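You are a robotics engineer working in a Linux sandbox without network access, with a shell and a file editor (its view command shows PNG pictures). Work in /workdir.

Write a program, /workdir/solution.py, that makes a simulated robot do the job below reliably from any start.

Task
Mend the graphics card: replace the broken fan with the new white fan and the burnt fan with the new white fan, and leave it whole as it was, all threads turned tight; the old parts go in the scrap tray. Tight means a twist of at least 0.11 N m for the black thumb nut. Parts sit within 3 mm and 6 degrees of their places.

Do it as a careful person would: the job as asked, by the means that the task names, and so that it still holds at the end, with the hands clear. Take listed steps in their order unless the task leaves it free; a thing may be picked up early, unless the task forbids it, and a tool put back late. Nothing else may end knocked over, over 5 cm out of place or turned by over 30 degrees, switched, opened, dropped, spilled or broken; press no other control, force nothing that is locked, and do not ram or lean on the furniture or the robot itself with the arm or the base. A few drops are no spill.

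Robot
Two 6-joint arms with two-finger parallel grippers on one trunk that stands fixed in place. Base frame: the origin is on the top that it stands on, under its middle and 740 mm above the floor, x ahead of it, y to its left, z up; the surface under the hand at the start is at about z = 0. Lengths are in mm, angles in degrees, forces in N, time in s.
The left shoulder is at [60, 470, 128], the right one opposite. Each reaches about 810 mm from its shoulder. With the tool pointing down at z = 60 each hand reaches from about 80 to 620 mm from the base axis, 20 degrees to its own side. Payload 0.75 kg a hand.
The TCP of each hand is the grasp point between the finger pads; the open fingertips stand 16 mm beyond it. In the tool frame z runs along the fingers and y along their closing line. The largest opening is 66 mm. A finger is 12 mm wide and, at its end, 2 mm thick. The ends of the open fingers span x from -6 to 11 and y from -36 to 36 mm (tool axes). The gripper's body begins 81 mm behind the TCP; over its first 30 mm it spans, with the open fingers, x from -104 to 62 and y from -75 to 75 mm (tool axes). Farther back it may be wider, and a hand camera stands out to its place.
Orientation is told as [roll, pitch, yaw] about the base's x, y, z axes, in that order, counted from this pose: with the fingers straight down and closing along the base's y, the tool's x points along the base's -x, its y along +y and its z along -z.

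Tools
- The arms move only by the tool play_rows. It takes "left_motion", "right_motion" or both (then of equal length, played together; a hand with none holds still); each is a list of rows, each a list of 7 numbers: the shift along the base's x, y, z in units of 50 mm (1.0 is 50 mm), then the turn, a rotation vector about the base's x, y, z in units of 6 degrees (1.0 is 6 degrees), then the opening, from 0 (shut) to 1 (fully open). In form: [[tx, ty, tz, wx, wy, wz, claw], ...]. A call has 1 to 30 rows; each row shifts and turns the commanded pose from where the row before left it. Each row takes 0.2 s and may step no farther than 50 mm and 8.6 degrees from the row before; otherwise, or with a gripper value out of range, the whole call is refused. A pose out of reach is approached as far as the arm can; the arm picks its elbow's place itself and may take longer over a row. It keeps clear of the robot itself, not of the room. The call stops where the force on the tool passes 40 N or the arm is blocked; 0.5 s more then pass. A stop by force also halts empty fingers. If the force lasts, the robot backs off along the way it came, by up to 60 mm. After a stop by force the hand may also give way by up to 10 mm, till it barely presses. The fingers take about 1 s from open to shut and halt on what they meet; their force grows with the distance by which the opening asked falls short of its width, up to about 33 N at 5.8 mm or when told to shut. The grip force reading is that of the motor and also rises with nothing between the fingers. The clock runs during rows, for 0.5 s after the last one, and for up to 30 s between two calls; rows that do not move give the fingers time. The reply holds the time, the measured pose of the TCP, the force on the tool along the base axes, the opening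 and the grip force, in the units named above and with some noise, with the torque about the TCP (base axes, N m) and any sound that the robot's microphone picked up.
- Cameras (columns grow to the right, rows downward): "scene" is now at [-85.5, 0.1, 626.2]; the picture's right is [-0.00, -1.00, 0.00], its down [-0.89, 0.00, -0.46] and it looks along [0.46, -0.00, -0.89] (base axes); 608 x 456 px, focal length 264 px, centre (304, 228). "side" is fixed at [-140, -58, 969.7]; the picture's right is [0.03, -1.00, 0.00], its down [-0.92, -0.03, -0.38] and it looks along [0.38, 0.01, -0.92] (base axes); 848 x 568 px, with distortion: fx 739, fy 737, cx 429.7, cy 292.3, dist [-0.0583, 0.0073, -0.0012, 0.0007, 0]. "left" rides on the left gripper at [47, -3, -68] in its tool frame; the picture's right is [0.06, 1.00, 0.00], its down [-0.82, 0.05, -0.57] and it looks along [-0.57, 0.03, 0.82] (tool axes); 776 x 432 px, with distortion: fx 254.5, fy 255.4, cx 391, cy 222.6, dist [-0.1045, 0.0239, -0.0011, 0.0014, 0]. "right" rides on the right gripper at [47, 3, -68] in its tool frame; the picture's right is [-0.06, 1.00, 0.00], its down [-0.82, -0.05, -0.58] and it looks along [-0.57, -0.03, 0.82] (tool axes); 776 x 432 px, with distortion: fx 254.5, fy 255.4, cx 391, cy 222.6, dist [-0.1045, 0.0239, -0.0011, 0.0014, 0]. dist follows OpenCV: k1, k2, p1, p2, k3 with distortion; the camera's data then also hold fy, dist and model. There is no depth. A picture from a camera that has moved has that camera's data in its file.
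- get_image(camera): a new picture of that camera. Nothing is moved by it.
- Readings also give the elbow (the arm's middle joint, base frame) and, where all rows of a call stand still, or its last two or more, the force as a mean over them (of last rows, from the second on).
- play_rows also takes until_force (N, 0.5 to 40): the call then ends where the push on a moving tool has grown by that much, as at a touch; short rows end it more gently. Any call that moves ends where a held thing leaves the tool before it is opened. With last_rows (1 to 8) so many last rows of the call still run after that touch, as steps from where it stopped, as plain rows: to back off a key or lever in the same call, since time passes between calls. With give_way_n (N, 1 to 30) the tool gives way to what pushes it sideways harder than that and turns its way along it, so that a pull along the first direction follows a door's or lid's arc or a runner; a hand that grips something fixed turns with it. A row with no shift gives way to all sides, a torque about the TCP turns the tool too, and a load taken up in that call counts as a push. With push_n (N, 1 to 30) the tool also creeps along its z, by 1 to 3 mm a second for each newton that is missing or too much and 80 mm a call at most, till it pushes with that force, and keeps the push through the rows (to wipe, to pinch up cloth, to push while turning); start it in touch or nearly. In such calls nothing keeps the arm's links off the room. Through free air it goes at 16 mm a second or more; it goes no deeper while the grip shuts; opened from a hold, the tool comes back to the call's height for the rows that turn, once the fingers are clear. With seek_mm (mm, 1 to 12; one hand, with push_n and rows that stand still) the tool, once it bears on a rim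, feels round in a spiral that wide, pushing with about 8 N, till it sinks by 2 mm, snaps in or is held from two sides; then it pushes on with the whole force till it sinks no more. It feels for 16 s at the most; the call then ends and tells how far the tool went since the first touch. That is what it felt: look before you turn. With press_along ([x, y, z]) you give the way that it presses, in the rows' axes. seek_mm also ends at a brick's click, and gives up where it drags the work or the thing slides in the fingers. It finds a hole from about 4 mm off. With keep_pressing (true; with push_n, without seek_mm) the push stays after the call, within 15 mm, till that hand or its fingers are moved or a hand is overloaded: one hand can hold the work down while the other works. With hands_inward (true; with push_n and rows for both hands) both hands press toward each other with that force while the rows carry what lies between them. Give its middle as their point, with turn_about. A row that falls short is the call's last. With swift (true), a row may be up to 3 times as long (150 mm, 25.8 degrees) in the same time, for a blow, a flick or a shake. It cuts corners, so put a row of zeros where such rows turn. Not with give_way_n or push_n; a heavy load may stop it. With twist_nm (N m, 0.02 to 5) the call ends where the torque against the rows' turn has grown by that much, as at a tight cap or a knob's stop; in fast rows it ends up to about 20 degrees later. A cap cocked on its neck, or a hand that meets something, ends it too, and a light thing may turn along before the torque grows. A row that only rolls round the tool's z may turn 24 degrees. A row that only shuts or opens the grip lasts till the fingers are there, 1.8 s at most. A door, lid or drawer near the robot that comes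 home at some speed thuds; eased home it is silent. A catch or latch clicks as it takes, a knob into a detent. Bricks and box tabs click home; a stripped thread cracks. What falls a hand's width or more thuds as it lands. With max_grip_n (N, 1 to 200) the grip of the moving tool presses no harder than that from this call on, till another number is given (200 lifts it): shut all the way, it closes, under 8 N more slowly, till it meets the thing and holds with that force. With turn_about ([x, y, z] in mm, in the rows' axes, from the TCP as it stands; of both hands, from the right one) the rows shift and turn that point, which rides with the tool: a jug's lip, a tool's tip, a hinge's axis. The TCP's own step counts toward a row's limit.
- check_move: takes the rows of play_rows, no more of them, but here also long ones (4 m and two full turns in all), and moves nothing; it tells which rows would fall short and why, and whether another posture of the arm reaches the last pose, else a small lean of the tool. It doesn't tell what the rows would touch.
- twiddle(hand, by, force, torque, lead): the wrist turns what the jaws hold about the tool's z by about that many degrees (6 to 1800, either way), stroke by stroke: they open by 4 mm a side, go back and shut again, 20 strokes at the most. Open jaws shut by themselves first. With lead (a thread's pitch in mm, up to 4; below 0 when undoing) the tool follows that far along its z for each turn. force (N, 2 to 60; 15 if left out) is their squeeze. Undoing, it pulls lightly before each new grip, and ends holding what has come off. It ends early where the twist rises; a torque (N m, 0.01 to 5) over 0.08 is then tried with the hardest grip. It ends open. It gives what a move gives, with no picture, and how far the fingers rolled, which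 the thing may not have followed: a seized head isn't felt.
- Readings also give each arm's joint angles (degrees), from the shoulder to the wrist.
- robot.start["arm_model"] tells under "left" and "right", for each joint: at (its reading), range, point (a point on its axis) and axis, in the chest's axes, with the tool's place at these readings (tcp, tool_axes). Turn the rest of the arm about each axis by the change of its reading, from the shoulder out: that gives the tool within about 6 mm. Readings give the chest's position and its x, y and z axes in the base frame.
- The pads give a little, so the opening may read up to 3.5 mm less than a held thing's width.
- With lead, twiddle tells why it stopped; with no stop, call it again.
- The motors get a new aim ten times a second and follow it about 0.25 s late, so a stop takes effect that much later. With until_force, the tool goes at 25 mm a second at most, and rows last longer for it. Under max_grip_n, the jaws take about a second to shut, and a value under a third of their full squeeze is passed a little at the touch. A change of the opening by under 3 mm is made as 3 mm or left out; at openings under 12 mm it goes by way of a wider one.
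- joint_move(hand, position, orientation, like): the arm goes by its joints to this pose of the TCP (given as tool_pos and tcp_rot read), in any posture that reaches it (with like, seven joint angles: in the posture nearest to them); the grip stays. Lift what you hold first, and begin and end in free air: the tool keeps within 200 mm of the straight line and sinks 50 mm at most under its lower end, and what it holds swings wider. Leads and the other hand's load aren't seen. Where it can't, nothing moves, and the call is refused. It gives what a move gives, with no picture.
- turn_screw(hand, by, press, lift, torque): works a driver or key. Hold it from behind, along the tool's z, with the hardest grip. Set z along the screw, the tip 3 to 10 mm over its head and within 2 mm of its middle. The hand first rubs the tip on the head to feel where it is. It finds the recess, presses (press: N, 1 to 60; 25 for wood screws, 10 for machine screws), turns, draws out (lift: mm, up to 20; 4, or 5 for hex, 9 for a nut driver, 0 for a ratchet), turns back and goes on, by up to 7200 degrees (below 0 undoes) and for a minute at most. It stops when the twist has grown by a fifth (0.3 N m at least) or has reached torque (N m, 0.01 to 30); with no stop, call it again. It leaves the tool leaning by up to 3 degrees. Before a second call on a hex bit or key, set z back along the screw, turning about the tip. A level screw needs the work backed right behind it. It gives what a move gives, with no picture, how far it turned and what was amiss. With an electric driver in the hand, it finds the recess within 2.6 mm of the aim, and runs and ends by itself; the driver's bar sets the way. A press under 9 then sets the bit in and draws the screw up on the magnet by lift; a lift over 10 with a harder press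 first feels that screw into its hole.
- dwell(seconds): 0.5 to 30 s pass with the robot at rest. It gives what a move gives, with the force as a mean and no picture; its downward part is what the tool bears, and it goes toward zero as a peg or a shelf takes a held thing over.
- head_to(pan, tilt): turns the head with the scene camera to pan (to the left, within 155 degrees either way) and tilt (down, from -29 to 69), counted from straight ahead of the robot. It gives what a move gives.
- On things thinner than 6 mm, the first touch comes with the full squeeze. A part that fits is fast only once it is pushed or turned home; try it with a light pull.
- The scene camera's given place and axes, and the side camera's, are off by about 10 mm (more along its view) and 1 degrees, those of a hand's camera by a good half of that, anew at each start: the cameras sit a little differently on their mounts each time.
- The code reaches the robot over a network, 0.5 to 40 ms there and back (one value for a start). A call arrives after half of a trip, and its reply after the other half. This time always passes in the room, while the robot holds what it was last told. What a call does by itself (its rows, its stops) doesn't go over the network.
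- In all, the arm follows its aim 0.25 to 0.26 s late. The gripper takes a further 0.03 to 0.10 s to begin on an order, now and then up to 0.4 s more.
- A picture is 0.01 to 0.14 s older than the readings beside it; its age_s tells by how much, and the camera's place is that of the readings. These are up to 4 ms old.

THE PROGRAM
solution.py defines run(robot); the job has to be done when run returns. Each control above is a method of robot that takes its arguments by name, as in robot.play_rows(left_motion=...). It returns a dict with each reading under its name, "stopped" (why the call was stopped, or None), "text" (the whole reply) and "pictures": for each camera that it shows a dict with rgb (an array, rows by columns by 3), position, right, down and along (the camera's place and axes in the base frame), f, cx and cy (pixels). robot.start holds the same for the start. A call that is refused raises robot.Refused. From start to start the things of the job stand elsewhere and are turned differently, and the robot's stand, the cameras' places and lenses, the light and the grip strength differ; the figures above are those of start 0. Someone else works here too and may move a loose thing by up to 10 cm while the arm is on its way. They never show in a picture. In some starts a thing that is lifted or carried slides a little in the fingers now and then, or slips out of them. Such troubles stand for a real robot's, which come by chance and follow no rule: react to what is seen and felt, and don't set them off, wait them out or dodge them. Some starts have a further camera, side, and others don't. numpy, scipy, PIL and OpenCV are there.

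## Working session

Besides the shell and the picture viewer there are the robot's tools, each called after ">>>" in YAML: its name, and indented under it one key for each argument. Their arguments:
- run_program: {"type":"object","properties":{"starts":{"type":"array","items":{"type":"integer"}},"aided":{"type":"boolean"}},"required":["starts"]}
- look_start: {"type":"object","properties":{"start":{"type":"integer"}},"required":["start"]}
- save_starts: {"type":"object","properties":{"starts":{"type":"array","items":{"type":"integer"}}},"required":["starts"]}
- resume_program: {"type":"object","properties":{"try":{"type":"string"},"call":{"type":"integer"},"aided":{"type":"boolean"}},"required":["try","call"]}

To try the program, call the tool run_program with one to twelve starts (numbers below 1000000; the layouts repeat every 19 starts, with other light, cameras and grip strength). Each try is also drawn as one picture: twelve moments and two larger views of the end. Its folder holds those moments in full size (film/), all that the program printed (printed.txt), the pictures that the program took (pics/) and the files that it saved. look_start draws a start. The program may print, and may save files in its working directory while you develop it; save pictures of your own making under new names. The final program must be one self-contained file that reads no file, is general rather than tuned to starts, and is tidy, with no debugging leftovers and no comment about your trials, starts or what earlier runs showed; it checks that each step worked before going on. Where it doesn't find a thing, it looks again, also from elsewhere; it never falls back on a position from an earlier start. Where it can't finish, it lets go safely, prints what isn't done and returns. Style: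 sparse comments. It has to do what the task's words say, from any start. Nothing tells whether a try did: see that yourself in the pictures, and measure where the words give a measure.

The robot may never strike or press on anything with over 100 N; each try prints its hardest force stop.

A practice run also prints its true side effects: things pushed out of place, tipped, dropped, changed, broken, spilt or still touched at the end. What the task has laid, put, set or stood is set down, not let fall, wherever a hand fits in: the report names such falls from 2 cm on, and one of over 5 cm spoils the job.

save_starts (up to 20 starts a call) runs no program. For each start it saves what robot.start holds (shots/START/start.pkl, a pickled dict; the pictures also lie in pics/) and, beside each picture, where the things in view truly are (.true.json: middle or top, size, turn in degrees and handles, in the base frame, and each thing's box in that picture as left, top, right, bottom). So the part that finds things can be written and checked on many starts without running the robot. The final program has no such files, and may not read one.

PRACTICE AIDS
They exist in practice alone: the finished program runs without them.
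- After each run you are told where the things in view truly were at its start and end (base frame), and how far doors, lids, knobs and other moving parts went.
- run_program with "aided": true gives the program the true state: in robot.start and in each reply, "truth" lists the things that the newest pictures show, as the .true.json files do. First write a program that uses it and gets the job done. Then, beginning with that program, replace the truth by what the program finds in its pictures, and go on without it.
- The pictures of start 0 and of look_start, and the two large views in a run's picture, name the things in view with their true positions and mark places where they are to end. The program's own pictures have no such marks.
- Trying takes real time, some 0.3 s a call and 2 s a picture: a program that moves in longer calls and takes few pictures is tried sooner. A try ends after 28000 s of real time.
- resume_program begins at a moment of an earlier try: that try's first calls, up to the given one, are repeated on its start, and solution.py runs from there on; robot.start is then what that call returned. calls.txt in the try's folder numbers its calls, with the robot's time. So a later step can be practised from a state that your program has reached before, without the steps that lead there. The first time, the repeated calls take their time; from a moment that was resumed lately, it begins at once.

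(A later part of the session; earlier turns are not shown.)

>>> run_program:
  starts: [236,237,238,239,240,241,242,243,244,245,246,247]

```text
start 236: the program ran to its end; ended at 823 s after 663 calls; force stops 0; side effects: none; picture: runs/111_start236/film.png
truly, at the start (base frame, mm): clamped graphics card middle [223.0, 162.0, 36.0], turned -81.0 degrees; white fan middle [239.0, 488.0, 10.0], turned -27.0 degrees; white fan middle [223.0, 162.0, 54.0], turned -81.0 degrees; white fan middle [226.0, 404.0, 10.0], turned -90.0 degrees; red shroud middle [223.0, 162.0, 59.0], turned -81.0 degrees; black thumb nut middle [208.0, 260.0, 72.0], turned -81.0 degrees; black thumb nut middle [238.0, 64.0, 72.0], turned -81.0 degrees; broken fan middle [214.0, 219.0, 54.0], turned -81.0 degrees; burnt fan middle [232.0, 105.0, 54.0], turned -81.0 degrees; vga scrap top [249.0, -144.0, 4.0], turned -79.0 degrees; yellow cloth middle [293.0, -487.0, 18.0], its own corners [[178.0, -502.0, 2.0], [280.0, -482.0, 1.0], [345.0, -409.0, 6.0], [255.0, -539.0, 2.0]], 22% lying open; spares tray middle [226.0, 446.0, 6.0], turned -90.0 degrees; scrap tray middle [249.0, -144.0, 14.0], turned -79.0 degrees; graphics card leaflet middle [488.0, 141.0, 133.0], turned -102.0 degrees
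truly, at the end (base frame, mm): clamped graphics card middle [223.0, 162.0, 36.0], turned -81.0 degrees; white fan middle [215.0, 219.0, 54.0], turned -82.0 degrees; white fan middle [223.0, 162.0, 54.0], turned -81.0 degrees; white fan middle [232.0, 105.0, 54.0], turned -82.0 degrees; red shroud middle [223.0, 161.0, 59.0], turned -82.0 degrees; black thumb nut middle [208.0, 260.0, 72.0], turned -58.0 degrees; black thumb nut middle [238.0, 64.0, 72.0], turned -26.0 degrees; broken fan middle [245.0, -111.0, 10.0], turned -79.0 degrees; burnt fan middle [257.0, -180.0, 10.0], turned -79.0 degrees; vga scrap top [249.0, -143.0, 4.0], turned -79.0 degrees; yellow cloth middle [293.0, -487.0, 18.0], its own corners [[178.0, -502.0, 2.0], [280.0, -482.0, 1.0], [345.0, -409.0, 6.0], [255.0, -539.0, 2.0]], 22% lying open; spares tray middle [227.0, 446.0, 6.0], turned -91.0 degrees; graphics card leaflet middle [488.0, 141.0, 133.0], turned -102.0 degrees; scrap tray middle [249.0, -143.0, 14.0], turned -79.0 degrees; orange staff t-shirt middle [327.0, 797.0, 48.0], its own corners (two of the hem, then the upper outer ends) [[336.0, 703.0, 8.0], [308.0, 807.0, 6.0], [457.0, 717.0, 16.0], [268.0, 728.0, 5.0]], the middle of its top edge [360.0, 908.0, 8.0], 12% lying open; wash basket middle [350.0, 805.0, 35.0], turned -90.0 degrees
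The graphics card is mended.

start 237: the program ran to its end; ended at 830 s after 642 calls; force stops 0; side effects: none; picture: runs/111_start237/film.png
truly, at the start (base frame, mm): clamped graphics card middle [215.0, -56.0, 36.0], turned -83.0 degrees; white fan middle [182.0, 294.0, 10.0], turned -88.0 degrees; white fan middle [215.0, -56.0, 54.0], turned -83.0 degrees; white fan middle [184.0, 210.0, 10.0], turned -88.0 degrees; red shroud middle [215.0, -56.0, 59.0], turned -83.0 degrees; black thumb nut middle [203.0, 42.0, 72.0], turned -83.0 degrees; black thumb nut middle [226.0, -154.0, 72.0], turned -83.0 degrees; broken fan middle [208.0, 2.0, 54.0], turned -83.0 degrees; burnt fan middle [221.0, -113.0, 54.0], turned -83.0 degrees; vga scrap top [250.0, -376.0, 4.0], turned -62.0 degrees; orange staff t-shirt middle [327.0, 597.0, 48.0], its own corners (two of the hem, then the upper outer ends) [[336.0, 503.0, 8.0], [308.0, 607.0, 6.0], [457.0, 517.0, 16.0], [268.0, 528.0, 5.0]], the middle of its top edge [360.0, 708.0, 8.0], 12% lying open; wash basket middle [350.0, 605.0, 35.0], turned -90.0 degrees; scrap tray middle [250.0, -376.0, 14.0], turned -62.0 degrees; spares tray middle [183.0, 252.0, 6.0], turned -88.0 degrees; graphics card leaflet middle [490.0, -44.0, 133.0], turned -89.0 degrees
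truly, at the end (base frame, mm): clamped graphics card middle [215.0, -55.0, 36.0], turned -83.0 degrees; white fan middle [208.0, 3.0, 54.0], turned -84.0 degrees; white fan middle [215.0, -55.0, 54.0], turned -83.0 degrees; white fan middle [222.0, -113.0, 54.0], turned -83.0 degrees; red shroud middle [214.0, -54.0, 59.0], turned -83.0 degrees; black thumb nut middle [203.0, 43.0, 72.0], turned -35.0 degrees; black thumb nut middle [226.0, -153.0, 72.0], turned 20.0 degrees; broken fan middle [231.0, -341.0, 10.0], turned -62.0 degrees; burnt fan middle [268.0, -410.0, 10.0], turned 118.0 degrees; vga scrap top [250.0, -376.0, 4.0], turned -62.0 degrees; orange staff t-shirt middle [327.0, 597.0, 48.0], its own corners (two of the hem, then the upper outer ends) [[336.0, 503.0, 8.0], [308.0, 607.0, 6.0], [457.0, 517.0, 16.0], [268.0, 528.0, 5.0]], the middle of its top edge [360.0, 708.0, 8.0], 12% lying open; scrap tray middle [250.0, -376.0, 14.0], turned -62.0 degrees; wash basket middle [350.0, 605.0, 35.0], turned -90.0 degrees; yellow cloth middle [293.0, -687.0, 18.0], its own corners [[178.0, -702.0, 2.0], [280.0, -682.0, 1.0], [345.0, -609.0, 6.0], [255.0, -739.0, 2.0]], 22% lying open; spares tray middle [183.0, 252.0, 6.0], turned -88.0 degrees
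take_off_nut: something lies under the thumb nut
The graphics card is mended.

start 238: the program ran to its end; ended at 794 s after 641 calls; force stops 0; side effects: none; picture: runs/111_start238/film.png
truly, at the start (base frame, mm): clamped graphics card middle [170.0, 123.0, 36.0], turned -103.0 degrees; white fan middle [254.0, 428.0, 10.0], turned 154.0 degrees; white fan middle [170.0, 123.0, 54.0], turned -103.0 degrees; white fan middle [201.0, 365.0, 10.0], turned -120.0 degrees; red shroud middle [170.0, 123.0, 59.0], turned -103.0 degrees; black thumb nut middle [194.0, 219.0, 72.0], turned -103.0 degrees; black thumb nut middle [147.0, 27.0, 72.0], turned -103.0 degrees; broken fan middle [184.0, 179.0, 54.0], turned -103.0 degrees; burnt fan middle [157.0, 67.0, 54.0], turned -103.0 degrees; vga scrap top [234.0, -152.0, 4.0], turned -57.0 degrees; yellow cloth middle [293.0, -487.0, 18.0], its own corners [[178.0, -502.0, 2.0], [280.0, -482.0, 1.0], [345.0, -409.0, 6.0], [255.0, -539.0, 2.0]], 22% lying open; graphics card leaflet middle [465.0, 155.0, 133.0], turned -83.0 degrees; spares tray middle [222.0, 401.0, 6.0], turned -120.0 degrees; scrap tray middle [234.0, -152.0, 14.0], turned -57.0 degrees
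truly, at the end (base frame, mm): clamped graphics card middle [170.0, 123.0, 36.0], turned -103.0 degrees; white fan middle [184.0, 179.0, 54.0], turned -103.0 degrees; white fan middle [170.0, 123.0, 54.0], turned -103.0 degrees; white fan middle [157.0, 66.0, 54.0], turned -103.0 degrees; red shroud middle [170.0, 122.0, 59.0], turned -103.0 degrees; black thumb nut middle [193.0, 219.0, 72.0], turned -74.0 degrees; black thumb nut middle [147.0, 27.0, 72.0], turned -44.0 degrees; broken fan middle [214.0, -122.0, 10.0], turned -57.0 degrees; burnt fan middle [256.0, -182.0, 10.0], turned -57.0 degrees; vga scrap top [234.0, -151.0, 4.0], turned -57.0 degrees; yellow cloth middle [293.0, -487.0, 18.0], its own corners [[178.0, -502.0, 2.0], [280.0, -482.0, 1.0], [345.0, -409.0, 6.0], [255.0, -539.0, 2.0]], 22% lying open; spares tray middle [222.0, 401.0, 6.0], turned -120.0 degrees; graphics card leaflet middle [465.0, 155.0, 133.0], turned -83.0 degrees; scrap tray middle [234.0, -151.0, 14.0], turned -57.0 degrees; orange staff t-shirt middle [327.0, 797.0, 48.0], its own corners (two of the hem, then the upper outer ends) [[336.0, 703.0, 8.0], [308.0, 807.0, 6.0], [457.0, 717.0, 16.0], [268.0, 728.0, 5.0]], the middle of its top edge [360.0, 908.0, 8.0], 12% lying open; wash basket middle [350.0, 805.0, 35.0], turned -90.0 degrees
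The graphics card is mended.

start 239: the program ran to its end; ended at 968 s after 715 calls; force stops 0; side effects: none; picture: runs/111_start239/film.png
truly, at the start (base frame, mm): clamped graphics card middle [248.0, 30.0, 36.0], turned -101.0 degrees; white fan middle [214.0, 385.0, 10.0], turned -64.0 degrees; white fan middle [248.0, 30.0, 54.0], turned -101.0 degrees; white fan middle [251.0, 310.0, 10.0], turned -64.0 degrees; red shroud middle [248.0, 30.0, 59.0], turned -101.0 degrees; black thumb nut middle [266.0, 127.0, 72.0], turned -101.0 degrees; black thumb nut middle [230.0, -68.0, 72.0], turned -101.0 degrees; broken fan middle [259.0, 87.0, 54.0], turned -101.0 degrees; burnt fan middle [237.0, -27.0, 54.0], turned -101.0 degrees; vga scrap top [214.0, -249.0, 4.0], turned -60.0 degrees; graphics card leaflet middle [485.0, 36.0, 133.0], turned -81.0 degrees; scrap tray middle [214.0, -249.0, 14.0], turned -60.0 degrees; spares tray middle [233.0, 347.0, 6.0], turned -64.0 degrees
truly, at the end (base frame, mm): clamped graphics card middle [248.0, 30.0, 36.0], turned -101.0 degrees; white fan middle [259.0, 87.0, 54.0], turned -101.0 degrees; white fan middle [248.0, 30.0, 54.0], turned -101.0 degrees; white fan middle [237.0, -27.0, 54.0], turned -101.0 degrees; red shroud middle [248.0, 31.0, 59.0], turned 80.0 degrees; black thumb nut middle [266.0, 127.0, 72.0], turned -80.0 degrees; black thumb nut middle [230.0, -67.0, 72.0], turned -3.0 degrees; broken fan middle [194.0, -213.0, 10.0], turned -60.0 degrees; burnt fan middle [231.0, -282.0, 10.0], turned -59.0 degrees; vga scrap top [214.0, -249.0, 4.0], turned -60.0 degrees; yellow cloth middle [293.0, -587.0, 18.0], its own corners [[178.0, -602.0, 2.0], [280.0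, -582.0, 1.0], [345.0, -509.0, 6.0], [255.0, -639.0, 2.0]], 22% lying open; spares tray middle [233.0, 347.0, 6.0], turned -64.0 degrees; scrap tray middle [214.0, -249.0, 14.0], turned -60.0 degrees; orange staff t-shirt middle [327.0, 697.0, 48.0], its own corners (two of the hem, then the upper outer ends) [[336.0, 603.0, 8.0], [308.0, 707.0, 6.0], [457.0, 617.0, 16.0], [268.0, 628.0, 5.0]], the middle of its top edge [360.0, 808.0, 8.0], 12% lying open; wash basket middle [350.0, 705.0, 35.0], turned -90.0 degrees
scrap_fan: the hand does not get to its place
put_on_shroud: the shroud slipped out of the fingers
The graphics card is mended.

start 240: the program ran to its end; ended at 788 s after 642 calls; force stops 0; side effects: none; picture: runs/111_start240/film.png
truly, at the start (base frame, mm): clamped graphics card middle [158.0, 28.0, 36.0], turned -94.0 degrees; white fan middle [187.0, 343.0, 10.0], turned -91.0 degrees; white fan middle [158.0, 28.0, 54.0], turned -94.0 degrees; white fan middle [186.0, 259.0, 10.0], turned -91.0 degrees; red shroud middle [158.0, 28.0, 59.0], turned -94.0 degrees; black thumb nut middle [164.0, 127.0, 72.0], turned -94.0 degrees; black thumb nut middle [151.0, -71.0, 72.0], turned -94.0 degrees; broken fan middle [162.0, 86.0, 54.0], turned -94.0 degrees; burnt fan middle [154.0, -30.0, 54.0], turned -94.0 degrees; vga scrap top [216.0, -259.0, 4.0], turned -69.0 degrees; graphics card leaflet middle [427.0, 95.0, 133.0], turned -72.0 degrees; scrap tray middle [216.0, -259.0, 14.0], turned -69.0 degrees; spares tray middle [186.0, 301.0, 6.0], turned -91.0 degrees
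truly, at the end (base frame, mm): clamped graphics card middle [157.0, 28.0, 36.0], turned -94.0 degrees; white fan middle [161.0, 86.0, 54.0], turned -94.0 degrees; white fan middle [157.0, 28.0, 54.0], turned -94.0 degrees; white fan middle [154.0, -30.0, 54.0], turned -94.0 degrees; red shroud middle [158.0, 27.0, 59.0], turned -94.0 degrees; black thumb nut middle [164.0, 127.0, 72.0], turned -54.0 degrees; black thumb nut middle [151.0, -71.0, 72.0], turned -1.0 degrees; broken fan middle [203.0, -221.0, 10.0], turned -70.0 degrees; burnt fan middle [230.0, -294.0, 10.0], turned -70.0 degrees; vga scrap top [216.0, -258.0, 4.0], turned -69.0 degrees; yellow cloth middle [293.0, -587.0, 18.0], its own corners [[178.0, -602.0, 2.0], [280.0, -582.0, 1.0], [345.0, -509.0, 6.0], [255.0, -639.0, 2.0]], 22% lying open; spares tray middle [186.0, 301.0, 6.0], turned -91.0 degrees; scrap tray middle [216.0, -258.0, 14.0], turned -69.0 degrees; orange staff t-shirt middle [327.0, 697.0, 48.0], its own corners (two of the hem, then the upper outer ends) [[336.0, 603.0, 8.0], [308.0, 707.0, 6.0], [457.0, 617.0, 16.0], [268.0, 628.0, 5.0]], the middle of its top edge [360.0, 808.0, 8.0], 12% lying open; wash basket middle [350.0, 705.0, 35.0], turned -90.0 degrees; graphics card leaflet middle [427.0, 95.0, 133.0], turned -72.0 degrees
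The graphics card is mended.

start 241: the program ran to its end; ended at 812 s after 662 calls; force stops 0; side effects: none; picture: runs/111_start241/film.png
truly, at the start (base frame, mm): clamped graphics card middle [191.0, 23.0, 36.0], turned -81.0 degrees; white fan middle [196.0, 369.0, 10.0], turned -82.0 degrees; white fan middle [191.0, 23.0, 54.0], turned -81.0 degrees; white fan middle [208.0, 286.0, 10.0], turned -82.0 degrees; red shroud middle [191.0, 23.0, 59.0], turned -81.0 degrees; black thumb nut middle [176.0, 121.0, 72.0], turned -81.0 degrees; black thumb nut middle [206.0, -75.0, 72.0], turned -81.0 degrees; broken fan middle [182.0, 80.0, 54.0], turned -81.0 degrees; burnt fan middle [200.0, -34.0, 54.0], turned -81.0 degrees; vga scrap top [207.0, -289.0, 4.0], turned -119.0 degrees; graphics card leaflet middle [437.0, 11.0, 133.0], turned -85.0 degrees; scrap tray middle [207.0, -289.0, 14.0], turned -119.0 degrees; spares tray middle [202.0, 328.0, 6.0], turned -82.0 degrees
truly, at the end (base frame, mm): clamped graphics card middle [191.0, 23.0, 36.0], turned -82.0 degrees; white fan middle [182.0, 80.0, 54.0], turned -81.0 degrees; white fan middle [191.0, 23.0, 54.0], turned -82.0 degrees; white fan middle [200.0, -35.0, 54.0], turned -82.0 degrees; red shroud middle [191.0, 22.0, 59.0], turned -82.0 degrees; black thumb nut middle [176.0, 121.0, 72.0], turned -23.0 degrees; black thumb nut middle [205.0, -75.0, 72.0], turned 24.0 degrees; broken fan middle [224.0, -261.0, 10.0], turned -119.0 degrees; burnt fan middle [193.0, -325.0, 10.0], turned -119.0 degrees; vga scrap top [207.0, -289.0, 4.0], turned -119.0 degrees; yellow cloth middle [293.0, -587.0, 18.0], its own corners [[178.0, -602.0, 2.0], [280.0, -582.0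, 1.0], [345.0, -509.0, 6.0], [255.0, -639.0, 2.0]], 22% lying open; spares tray middle [202.0, 328.0, 6.0], turned -82.0 degrees; scrap tray middle [207.0, -289.0, 14.0], turned -119.0 degrees; orange staff t-shirt middle [327.0, 697.0, 48.0], its own corners (two of the hem, then the upper outer ends) [[336.0, 603.0, 8.0], [308.0, 707.0, 6.0], [457.0, 617.0, 16.0], [268.0, 628.0, 5.0]], the middle of its top edge [360.0, 808.0, 8.0], 12% lying open; wash basket middle [350.0, 705.0, 35.0], turned -90.0 degrees
The graphics card is mended.

start 242: the program ran to its end; ended at 1768 s after 353 calls; force stops 0; side effects: none; picture: runs/111_start242/film.png
truly, at the start (base frame, mm): clamped graphics card middle [170.0, -12.0, 36.0], turned -78.0 degrees; white fan middle [234.0, 300.0, 10.0], turned -83.0 degrees; white fan middle [170.0, -12.0, 54.0], turned -78.0 degrees; white fan middle [244.0, 217.0, 10.0], turned -83.0 degrees; red shroud middle [170.0, -12.0, 59.0], turned -78.0 degrees; black thumb nut middle [149.0, 85.0, 72.0], turned -78.0 degrees; black thumb nut middle [191.0, -109.0, 72.0], turned -78.0 degrees; broken fan middle [157.0, 44.0, 54.0], turned -78.0 degrees; burnt fan middle [182.0, -69.0, 54.0], turned -78.0 degrees; vga scrap top [220.0, -303.0, 4.0], turned -83.0 degrees; graphics card leaflet middle [432.0, 4.0, 133.0], turned -96.0 degrees; scrap tray middle [220.0, -303.0, 14.0], turned -83.0 degrees; spares tray middle [239.0, 259.0, 6.0], turned -83.0 degrees
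truly, at the end (base frame, mm): clamped graphics card middle [169.0, -12.0, 36.0], turned -78.0 degrees; white fan middle [234.0, 300.0, 10.0], turned -83.0 degrees; white fan middle [169.0, -12.0, 54.0], turned -78.0 degrees; white fan middle [244.0, 217.0, 10.0], turned -83.0 degrees; red shroud middle [143.0, -59.0, 44.0], turned -72.0 degrees; black thumb nut middle [101.0, 175.0, 9.0], turned 0.0 degrees; black thumb nut middle [4.0, -209.0, 9.0], turned 36.0 degrees; broken fan middle [157.0, 44.0, 54.0], turned -78.0 degrees; burnt fan middle [182.0, -69.0, 54.0], turned -78.0 degrees; vga scrap top [220.0, -303.0, 4.0], turned -83.0 degrees; scrap tray middle [220.0, -303.0, 14.0], turned -83.0 degrees; orange staff t-shirt middle [327.0, 647.0, 48.0], its own corners (two of the hem, then the upper outer ends) [[336.0, 553.0, 8.0], [308.0, 657.0, 6.0], [457.0, 567.0, 16.0], [268.0, 578.0, 5.0]], the middle of its top edge [360.0, 758.0, 8.0], 12% lying open; yellow cloth middle [293.0, -637.0, 18.0], its own corners [[178.0, -652.0, 2.0], [280.0, -632.0, 1.0], [345.0, -559.0, 6.0], [255.0, -689.0, 2.0]], 22% lying open; spares tray middle [239.0, 259.0, 6.0], turned -83.0 degrees; wash basket middle [350.0, 655.0, 35.0], turned -90.0 degrees
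take_off_shroud: the shroud slipped out of the fingers
take_off_shroud: the shroud is not to be seen
take_off_shroud: the shroud is not to be seen
take_off_shroud: the shroud is not to be seen
take_off_shroud: the shroud is not to be seen
take_off_shroud: the shroud is not to be seen
take_off_shroud: the shroud is not to be seen
take_off_shroud: the shroud is not to be seen
Not done: take off the shroud; put the broken fan in the scrap tray; fit a new fan for the broken one; put the burnt fan in the scrap tray; fit a new fan for the burnt one; put the shroud back; screw the first thumb nut tight; screw the second thumb nut tight

start 243: the program ran to its end; ended at 762 s after 611 calls; force stops 0; side effects: none; picture: runs/111_start243/film.png
truly, at the start (base frame, mm): clamped graphics card middle [224.0, 25.0, 36.0], turned -73.0 degrees; white fan middle [184.0, 337.0, 10.0], turned -85.0 degrees; white fan middle [224.0, 25.0, 54.0], turned -73.0 degrees; white fan middle [191.0, 253.0, 10.0], turned -85.0 degrees; red shroud middle [224.0, 25.0, 59.0], turned -73.0 degrees; black thumb nut middle [195.0, 119.0, 72.0], turned -73.0 degrees; black thumb nut middle [253.0, -70.0, 72.0], turned -73.0 degrees; broken fan middle [207.0, 80.0, 54.0], turned -73.0 degrees; burnt fan middle [241.0, -31.0, 54.0], turned -73.0 degrees; vga scrap top [196.0, -262.0, 4.0], turned -104.0 degrees; graphics card leaflet middle [469.0, 9.0, 133.0], turned -84.0 degrees; scrap tray middle [196.0, -262.0, 14.0], turned -104.0 degrees; spares tray middle [188.0, 295.0, 6.0], turned -85.0 degrees
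truly, at the end (base frame, mm): clamped graphics card middle [223.0, 24.0, 36.0], turned -73.0 degrees; white fan middle [207.0, 79.0, 54.0], turned -74.0 degrees; white fan middle [223.0, 24.0, 54.0], turned -73.0 degrees; white fan middle [240.0, -32.0, 54.0], turned -74.0 degrees; red shroud middle [223.0, 23.0, 59.0], turned -74.0 degrees; black thumb nut middle [195.0, 119.0, 72.0], turned -7.0 degrees; black thumb nut middle [251.0, -71.0, 72.0], turned 42.0 degrees; broken fan middle [207.0, -225.0, 10.0], turned -104.0 degrees; burnt fan middle [189.0, -299.0, 10.0], turned -104.0 degrees; vga scrap top [196.0, -262.0, 4.0], turned -104.0 degrees; yellow cloth middle [293.0, -587.0, 18.0], its own corners [[178.0, -602.0, 2.0], [280.0, -582.0, 1.0], [345.0, -509.0, 6.0], [255.0, -639.0, 2.0]], 22% lying open; spares tray middle [188.0, 295.0, 6.0], turned -85.0 degrees; scrap tray middle [196.0, -262.0, 14.0], turned -104.0 degrees; orange staff t-shirt middle [327.0, 697.0, 48.0], its own corners (two of the hem, then the upper outer ends) [[336.0, 603.0, 8.0], [308.0, 707.0, 6.0], [457.0, 617.0, 16.0], [268.0, 628.0, 5.0]], the middle of its top edge [360.0, 808.0, 8.0], 12% lying open; wash basket middle [350.0, 705.0, 35.0], turned -90.0 degrees
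The graphics card is mended.

start 244: the program ran to its end; ended at 863 s after 704 calls; force stops 0; side effects: none; picture: runs/111_start244/film.png
truly, at the start (base frame, mm): clamped graphics card middle [241.0, -88.0, 36.0], turned -88.0 degrees; white fan middle [252.0, 239.0, 10.0], turned -107.0 degrees; white fan middle [241.0, -88.0, 54.0], turned -88.0 degrees; white fan middle [227.0, 159.0, 10.0], turned -107.0 degrees; red shroud middle [241.0, -88.0, 59.0], turned -88.0 degrees; black thumb nut middle [238.0, 11.0, 72.0], turned -88.0 degrees; black thumb nut middle [244.0, -187.0, 72.0], turned -88.0 degrees; broken fan middle [239.0, -30.0, 54.0], turned -88.0 degrees; burnt fan middle [243.0, -146.0, 54.0], turned -88.0 degrees; vga scrap top [223.0, -379.0, 4.0], turned -67.0 degrees; orange staff t-shirt middle [327.0, 597.0, 48.0], its own corners (two of the hem, then the upper outer ends) [[336.0, 503.0, 8.0], [308.0, 607.0, 6.0], [457.0, 517.0, 16.0], [268.0, 528.0, 5.0]], the middle of its top edge [360.0, 708.0, 8.0], 12% lying open; scrap tray middle [223.0, -379.0, 14.0], turned -67.0 degrees; wash basket middle [350.0, 605.0, 35.0], turned -90.0 degrees; yellow cloth middle [293.0, -687.0, 18.0], its own corners [[178.0, -702.0, 2.0], [280.0, -682.0, 1.0], [345.0, -609.0, 6.0], [255.0, -739.0, 2.0]], 22% lying open; spares tray middle [239.0, 199.0, 6.0], turned -107.0 degrees; graphics card leaflet middle [478.0, -69.0, 133.0], turned -89.0 degrees
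truly, at the end (base frame, mm): clamped graphics card middle [241.0, -88.0, 36.0], turned -88.0 degrees; white fan middle [239.0, -30.0, 54.0], turned -88.0 degrees; white fan middle [241.0, -88.0, 54.0], turned -88.0 degrees; white fan middle [243.0, -146.0, 54.0], turned -88.0 degrees; red shroud middle [241.0, -88.0, 59.0], turned -88.0 degrees; black thumb nut middle [238.0, 11.0, 72.0], turned -67.0 degrees; black thumb nut middle [244.0, -187.0, 72.0], turned 22.0 degrees; broken fan middle [211.0, -338.0, 10.0], turned -67.0 degrees; burnt fan middle [234.0, -413.0, 10.0], turned 114.0 degrees; vga scrap top [223.0, -379.0, 4.0], turned -67.0 degrees; orange staff t-shirt middle [327.0, 597.0, 48.0], its own corners (two of the hem, then the upper outer ends) [[336.0, 503.0, 8.0], [308.0, 607.0, 6.0], [457.0, 517.0, 16.0], [268.0, 528.0, 5.0]], the middle of its top edge [360.0, 708.0, 8.0], 12% lying open; scrap tray middle [223.0, -379.0, 14.0], turned -67.0 degrees; wash basket middle [350.0, 605.0, 35.0], turned -90.0 degrees; yellow cloth middle [293.0, -687.0, 18.0], its own corners [[178.0, -702.0, 2.0], [280.0, -682.0, 1.0], [345.0, -609.0, 6.0], [255.0, -739.0, 2.0]], 22% lying open; spares tray middle [239.0, 199.0, 6.0], turned -107.0 degrees; graphics card leaflet middle [478.0, -69.0, 133.0], turned -89.0 degrees
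The graphics card is mended.

start 245: the program ran to its end; ended at 819 s after 650 calls; force stops 0; side effects: none; picture: runs/111_start245/film.png
truly, at the start (base frame, mm): clamped graphics card middle [217.0, 50.0, 36.0], turned -82.0 degrees; white fan middle [221.0, 365.0, 10.0], turned -115.0 degrees; white fan middle [217.0, 50.0, 54.0], turned -82.0 degrees; white fan middle [185.0, 289.0, 10.0], turned -115.0 degrees; red shroud middle [217.0, 50.0, 59.0], turned -82.0 degrees; black thumb nut middle [204.0, 148.0, 72.0], turned -82.0 degrees; black thumb nut middle [230.0, -48.0, 72.0], turned -82.0 degrees; broken fan middle [209.0, 107.0, 54.0], turned -82.0 degrees; burnt fan middle [225.0, -8.0, 54.0], turned -82.0 degrees; vga scrap top [203.0, -251.0, 4.0], turned -105.0 degrees; graphics card leaflet middle [430.0, 58.0, 133.0], turned -91.0 degrees; scrap tray middle [203.0, -251.0, 14.0], turned -105.0 degrees; spares tray middle [203.0, 327.0, 6.0], turned -115.0 degrees
truly, at the end (base frame, mm): clamped graphics card middle [217.0, 50.0, 36.0], turned -82.0 degrees; white fan middle [209.0, 107.0, 54.0], turned -82.0 degrees; white fan middle [217.0, 50.0, 54.0], turned -82.0 degrees; white fan middle [225.0, -8.0, 54.0], turned -82.0 degrees; red shroud middle [216.0, 49.0, 59.0], turned -82.0 degrees; black thumb nut middle [203.0, 148.0, 72.0], turned -39.0 degrees; black thumb nut middle [230.0, -49.0, 72.0], turned -21.0 degrees; broken fan middle [216.0, -211.0, 10.0], turned -106.0 degrees; burnt fan middle [191.0, -289.0, 10.0], turned -108.0 degrees; vga scrap top [203.0, -251.0, 4.0], turned -105.0 degrees; yellow cloth middle [293.0, -587.0, 18.0], its own corners [[178.0, -602.0, 2.0], [280.0,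 -582.0, 1.0], [345.0, -509.0, 6.0], [255.0, -639.0, 2.0]], 22% lying open; spares tray middle [203.0, 327.0, 6.0], turned -115.0 degrees; scrap tray middle [203.0, -251.0, 14.0], turned -105.0 degrees; orange staff t-shirt middle [327.0, 697.0, 48.0], its own corners (two of the hem, then the upper outer ends) [[336.0, 603.0, 8.0], [308.0, 707.0, 6.0], [457.0, 617.0, 16.0], [268.0, 628.0, 5.0]], the middle of its top edge [360.0, 808.0, 8.0], 12% lying open; wash basket middle [350.0, 705.0, 35.0], turned -90.0 degrees; graphics card leaflet middle [430.0, 58.0, 133.0], turned -91.0 degrees
The graphics card is mended.

start 246: the program ran to its end; ended at 808 s after 640 calls; force stops 0; side effects: none; picture: runs/111_start246/film.png
truly, at the start (base frame, mm): clamped graphics card middle [269.0, -95.0, 36.0], turned -92.0 degrees; white fan middle [187.0, 279.0, 10.0], turned -92.0 degrees; white fan middle [269.0, -95.0, 54.0], turned -92.0 degrees; white fan middle [184.0, 195.0, 10.0], turned -92.0 degrees; red shroud middle [269.0, -95.0, 59.0], turned -92.0 degrees; black thumb nut middle [273.0, 4.0, 72.0], turned -92.0 degrees; black thumb nut middle [265.0, -194.0, 72.0], turned -92.0 degrees; broken fan middle [272.0, -37.0, 54.0], turned -92.0 degrees; burnt fan middle [267.0, -153.0, 54.0], turned -92.0 degrees; vga scrap top [235.0, -373.0, 4.0], turned -66.0 degrees; orange staff t-shirt middle [327.0, 597.0, 48.0], its own corners (two of the hem, then the upper outer ends) [[336.0, 503.0, 8.0], [308.0, 607.0, 6.0], [457.0, 517.0, 16.0], [268.0, 528.0, 5.0]], the middle of its top edge [360.0, 708.0, 8.0], 12% lying open; scrap tray middle [235.0, -373.0, 14.0], turned -66.0 degrees; wash basket middle [350.0, 605.0, 35.0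], turned -90.0 degrees; graphics card leaflet middle [488.0, -105.0, 133.0], turned -82.0 degrees; spares tray middle [186.0, 237.0, 6.0], turned -92.0 degrees; yellow cloth middle [293.0, -687.0, 18.0], its own corners [[178.0, -702.0, 2.0], [280.0, -682.0, 1.0], [345.0, -609.0, 6.0], [255.0, -739.0, 2.0]], 22% lying open
truly, at the end (base frame, mm): clamped graphics card middle [269.0, -95.0, 36.0], turned -92.0 degrees; white fan middle [272.0, -37.0, 54.0], turned -92.0 degrees; white fan middle [269.0, -95.0, 54.0], turned -92.0 degrees; white fan middle [267.0, -153.0, 54.0], turned -92.0 degrees; red shroud middle [268.0, -95.0, 59.0], turned -92.0 degrees; black thumb nut middle [273.0, 4.0, 72.0], turned -70.0 degrees; black thumb nut middle [265.0, -194.0, 72.0], turned 11.0 degrees; broken fan middle [222.0, -341.0, 10.0], turned -67.0 degrees; burnt fan middle [253.0, -408.0, 10.0], turned 114.0 degrees; vga scrap top [235.0, -373.0, 4.0], turned -66.0 degrees; orange staff t-shirt middle [327.0, 597.0, 48.0], its own corners (two of the hem, then the upper outer ends) [[336.0, 503.0, 8.0], [308.0, 607.0, 6.0], [457.0, 517.0, 16.0], [268.0, 528.0, 5.0]], the middle of its top edge [360.0, 708.0, 8.0], 12% lying open; scrap tray middle [235.0, -373.0, 14.0], turned -66.0 degrees; wash basket middle [350.0, 605.0, 35.0], turned -90.0 degrees; yellow cloth middle [293.0, -687.0, 18.0], its own corners [[178.0, -702.0, 2.0], [280.0, -682.0, 1.0], [345.0, -609.0, 6.0], [255.0, -739.0, 2.0]], 22% lying open; spares tray middle [186.0, 237.0, 6.0], turned -92.0 degrees; graphics card leaflet middle [488.0, -105.0, 133.0], turned -82.0 degrees
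The graphics card is mended.

start 247: the program ran to its end; ended at 813 s after 661 calls; force stops 0; side effects: none; picture: runs/111_start247/film.png
truly, at the start (base frame, mm): clamped graphics card middle [241.0, -37.0, 36.0], turned -85.0 degrees; white fan middle [219.0, 310.0, 10.0], turned -85.0 degrees; white fan middle [241.0, -37.0, 54.0], turned -85.0 degrees; white fan middle [239.0, 243.0, 10.0], turned -173.0 degrees; red shroud middle [241.0, -37.0, 59.0], turned -85.0 degrees; black thumb nut middle [232.0, 62.0, 72.0], turned -85.0 degrees; black thumb nut middle [250.0, -135.0, 72.0], turned -85.0 degrees; broken fan middle [236.0, 21.0, 54.0], turned -85.0 degrees; burnt fan middle [246.0, -95.0, 54.0], turned -85.0 degrees; vga scrap top [248.0, -337.0, 4.0], turned -79.0 degrees; graphics card leaflet middle [475.0, -76.0, 133.0], turned -89.0 degrees; scrap tray middle [248.0, -337.0, 14.0], turned -79.0 degrees; spares tray middle [223.0, 268.0, 6.0], turned -85.0 degrees; yellow cloth middle [293.0, -687.0, 18.0], its own corners [[178.0, -702.0, 2.0], [280.0, -682.0, 1.0], [345.0, -609.0, 6.0], [255.0, -739.0, 2.0]], 22% lying open
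truly, at the end (base frame, mm): clamped graphics card middle [241.0, -37.0, 36.0], turned -85.0 degrees; white fan middle [236.0, 21.0, 54.0], turned -85.0 degrees; white fan middle [241.0, -37.0, 54.0], turned -85.0 degrees; white fan middle [246.0, -95.0, 54.0], turned -85.0 degrees; red shroud middle [241.0, -36.0, 59.0], turned -84.0 degrees; black thumb nut middle [232.0, 62.0, 72.0], turned -29.0 degrees; black thumb nut middle [250.0, -135.0, 72.0], turned 22.0 degrees; broken fan middle [242.0, -300.0, 10.0], turned -79.0 degrees; burnt fan middle [256.0, -375.0, 10.0], turned -80.0 degrees; vga scrap top [248.0, -337.0, 4.0], turned -79.0 degrees; orange staff t-shirt middle [327.0, 597.0, 48.0], its own corners (two of the hem, then the upper outer ends) [[336.0, 503.0, 8.0], [308.0, 607.0, 6.0], [457.0, 517.0, 16.0], [268.0, 528.0, 5.0]], the middle of its top edge [360.0, 708.0, 8.0], 12% lying open; scrap tray middle [248.0, -337.0, 14.0], turned -79.0 degrees; wash basket middle [350.0, 605.0, 35.0], turned -90.0 degrees; spares tray middle [223.0, 268.0, 6.0], turned -85.0 degrees; yellow cloth middle [293.0, -687.0, 18.0], its own corners [[178.0, -702.0, 2.0], [280.0, -682.0, 1.0], [345.0, -609.0, 6.0], [255.0, -739.0, 2.0]], 22% lying open; graphics card leaflet middle [475.0, -76.0, 133.0], turned -89.0 degrees
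The graphics card is mended.
```

```bash
cd /workdir && ls runs/111_start242/pics/*.png | xargs -n1 basename | tr '\n' ' ' | cut -c1-900; echo; awk '$2>255 && $2<420' runs/111_start242/calls.txt | tr '\n' ';' | cut -c1-1500; echo; ls runs/111_start237/pics/*.png | xargs -n1 basename | tr '\n' ' ' | cut -c1-600
```

```text
000_left.png 000_right.png 000_scene.png 000_side.png 003_left.png 007_right.png 009_scene.png 011_right.png 014_right.png 016_right.png 018_right.png 022_left.png 024_left.png 027_left.png 029_left.png 031_left.png 035_scene.png 037_left.png 040_left.png 108_left.png 123_left.png 126_left.png 130_left.png 141_right.png 144_right.png 146_right.png 213_right.png 222_right.png 225_right.png 228_right.png 238_right.png 240_right.png 256_right.png 259_right.png 262_scene.png 264_right.png 267_right.png 270_right.png 273_right.png 276_right.png 279_right.png 283_right.png 286_right.png 289_scene.png 291_right.png 294_right.png 296_right.png 298_right.png 301_right.png 303_right.png 307_right.png 309_right.png 312_side.png 314_right.png 316_right.png 319_right.png 321_right.png 323_right.png 327_right.png 329_right.png 332_scene.png 334_right.png 336_right.png 339_right.png 341_right.png 344_r

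187 255.2 s play_rows;188 258.3 s play_rows;189 258.3 s get_image;190 259.5 s play_rows;191 259.5 s get_image;192 261.5 s play_rows;193 266.0 s play_rows;194 266.1 s get_image;195 267.6 s play_rows;196 268.8 s play_rows;197 269.9 s play_rows;198 271.0 s play_rows;199 271.7 s play_rows;200 272.6 s play_rows;201 274.8 s play_rows;202 278.5 s play_rows;203 278.6 s get_image;204 279.8 s play_rows;205 279.9 s get_image;206 280.9 s play_rows;207 281.8 s play_rows;208 282.7 s play_rows;209 284.4 s play_rows;210 285.4 s play_rows;211 286.3 s play_rows;212 287.2 s play_rows;213 289.1 s play_rows;214 291.2 s play_rows;215 293.2 s play_rows;216 294.1 s play_rows;217 295.0 s play_rows;218 295.8 s joint_move;219 296.7 s play_rows;220 296.7 s get_image;221 328.2 s play_rows;222 328.2 s get_image;223 331.6 s play_rows;224 332.9 s head_to;225 332.9 s get_image;226 337.1 s play_rows;227 337.1 s get_image;228 368.4 s play_rows;229 368.4 s get_image;230 400.0 s play_rows;231 400.0 s get_image;

000_left.png 000_right.png 000_scene.png 000_side.png 003_left.png 007_right.png 009_scene.png 011_right.png 014_right.png 016_right.png 018_right.png 022_left.png 025_left.png 027_left.png 029_left.png 033_scene.png 035_left.png 038_left.png 106_left.png 119_left.png 123_left.png 127_left.png 132_left.png 144_right.png 146_right.png 213_right.png 225_right.png 227_right.png 230_right.png 241_right.png 243_right.png 250_right.png 259_right.png 262_right.png 264_right.png 273_right.png 277_right.png 286_right.png 290_scene.png 292_left.png 294_left.png 296_left.png 298_left.png 313_left.png 329
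```

View /workdir/runs/111_start242/film.png

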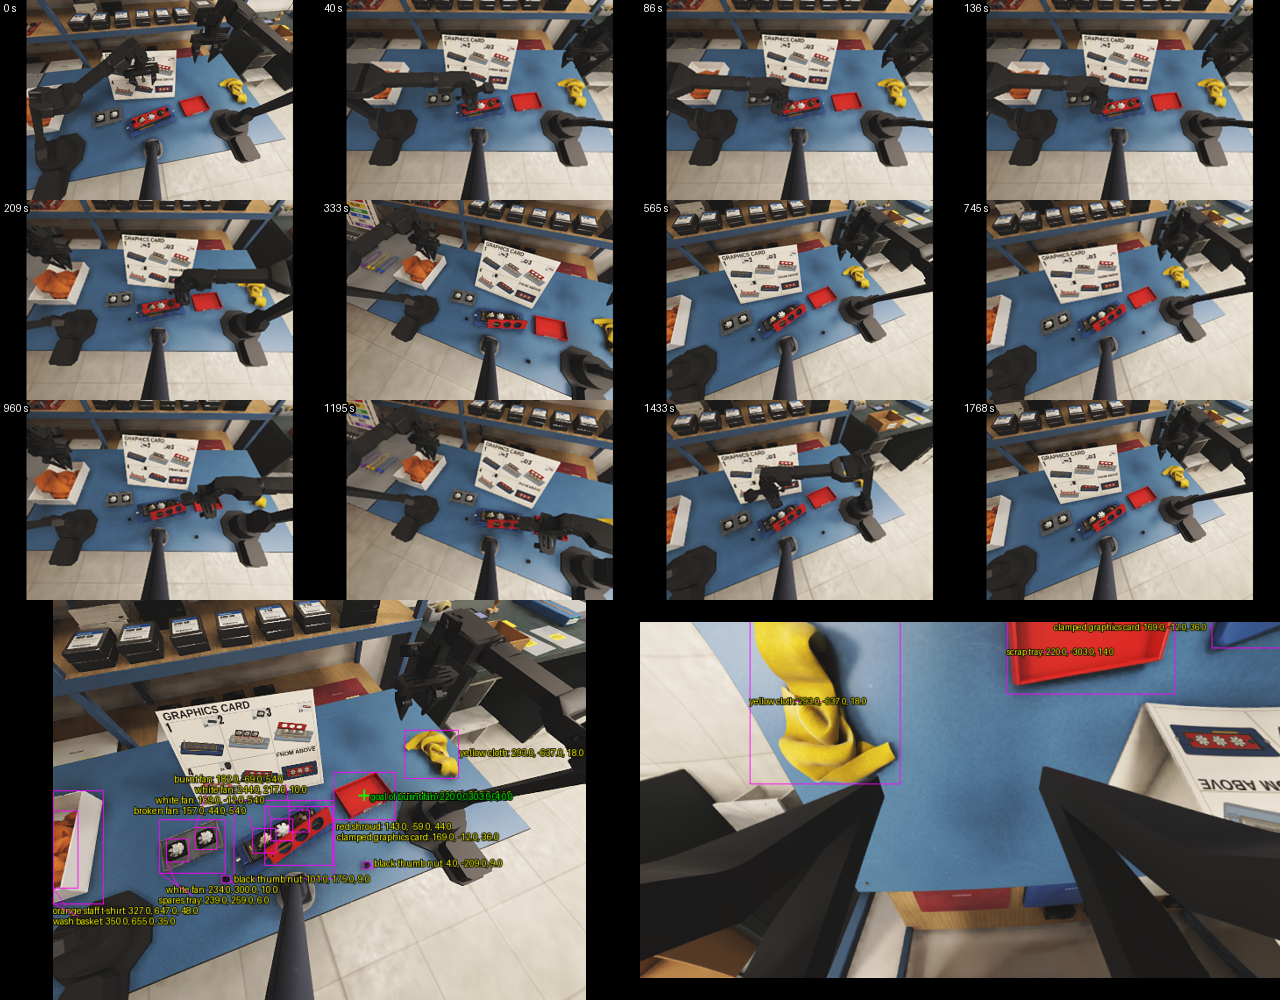

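```bash
cd /workdir && cmp solution.py final_d.py && echo same && wc -l solution.py && python3 -m py_compile solution.py && echo compiles && grep -n "#" solution.py | head -60 && grep -n "open(\|pickle\|truth\|imwrite" solution.py
```

```text
same
1788 solution.py
compiles
34:# ---------------------------------------------------------------- geometry
104:# ---------------------------------------------------------------- pictures
181:# Edge points are rows of place, direction and outward normal.
285:# ---------------------------------------------------------------- the things
531:# ---------------------------------------------------------------- the arms
649:    # Reach
688:    # Commands
802:    # Fine moves
892:    # Holding
912:    # Seeing
1020:# ---------------------------------------------------------------- the job
1030:    # Moving about
1058:    # Finding things
1138:    # Getting ready
1222:    # Picking up and setting down
1517:    # The nuts
1637:    # The shroud
1655:    # The fans
1729:    # The whole job
```

```bash
cd /workdir && ls; ls -d */ | head -50; find . -maxdepth 3 -path "*111*" | head -60
```

```text
__pycache__
base.py
build.py
cams10.pkl
core.py
dev.py
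dev2.py
dr.py
e1.py
ed.py
exp.py
exp_drop.py
exp_k.py
exp_m.py
exp_n.py
exp_p.py
exp_q.py
exp_r.py
exp_s.py
exp_t.py
exp_u.py
exp_w.py
exp_w2.py
final_a.py
final_b.py
final_c.py
final_d.py
fing.pkl
fing1.py
fing2.py
fing3.pkl
fing3.py
held_nuts.pkl
ins.py
kin.py
lg.py
nuts.pkl
o1.txt
o2.txt
ortho.py
pics
pics.py
runs
sheet.py
shots
show.py
slides.py
solution.py
src
src_030
src_037
src_054
src_062
src_077
src_081
src_092
src_093
src_095
src_097
src_111
start0
t1.py
t10.py
t11.py
t12.py
t13.py
t14.py
t15.py
t16.py
t17.py
t18.py
t19.py
t2.py
t20.py
t21.py
t22.py
t23.py
t24.py
t3.py
t4.py
t5.py
t6.py
t7.py
t8.py
t9.py
tw.py
v
vis.py
__pycache__/
pics/
runs/
shots/
src/
src_030/
src_037/
src_054/
src_062/
src_077/
src_081/
src_092/
src_093/
src_095/
src_097/
src_111/
start0/
v/
./shots/111
./shots/111/start.pkl
./shots/111/pics
./runs/111_start237
./runs/111_start237/film
./runs/111_start237/calls.txt
./runs/111_start237/solution.py
./runs/111_start237/printed.txt
./runs/111_start237/pics
./runs/111_start237/film.png
./runs/111_start243
./runs/111_start243/film
./runs/111_start243/calls.txt
./runs/111_start243/solution.py
./runs/111_start243/printed.txt
./runs/111_start243/pics
./runs/111_start243/film.png
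./runs/111_start239
./runs/111_start239/film
./runs/111_start239/calls.txt
./runs/111_start239/solution.py
./runs/111_start239/printed.txt
./runs/111_start239/pics
./runs/111_start239/film.png
./runs/111_start245
./runs/111_start245/film
./runs/111_start245/calls.txt
./runs/111_start245/solution.py
./runs/111_start245/printed.txt
./runs/111_start245/pics
./runs/111_start245/film.png
./runs/111_start236
./runs/111_start236/film
./runs/111_start236/calls.txt
./runs/111_start236/solution.py
./runs/111_start236/printed.txt
./runs/111_start236/pics
./runs/111_start236/film.png
./runs/111_start240
./runs/111_start240/film
./runs/111_start240/calls.txt
./runs/111_start240/solution.py
./runs/111_start240/printed.txt
./runs/111_start240/pics
./runs/111_start240/film.png
./runs/111_start242
./runs/111_start242/film
./runs/111_start242/calls.txt
./runs/111_start242/solution.py
./runs/111_start242/printed.txt
./runs/111_start242/pics
./runs/111_start242/film.png
./runs/111_start244
./runs/111_start244/film
./runs/111_start244/calls.txt
./runs/111_start244/solution.py
./runs/111_start244/printed.txt
./runs/111_start244/pics
./runs/111_start244/film.png
./runs/111_start247
```

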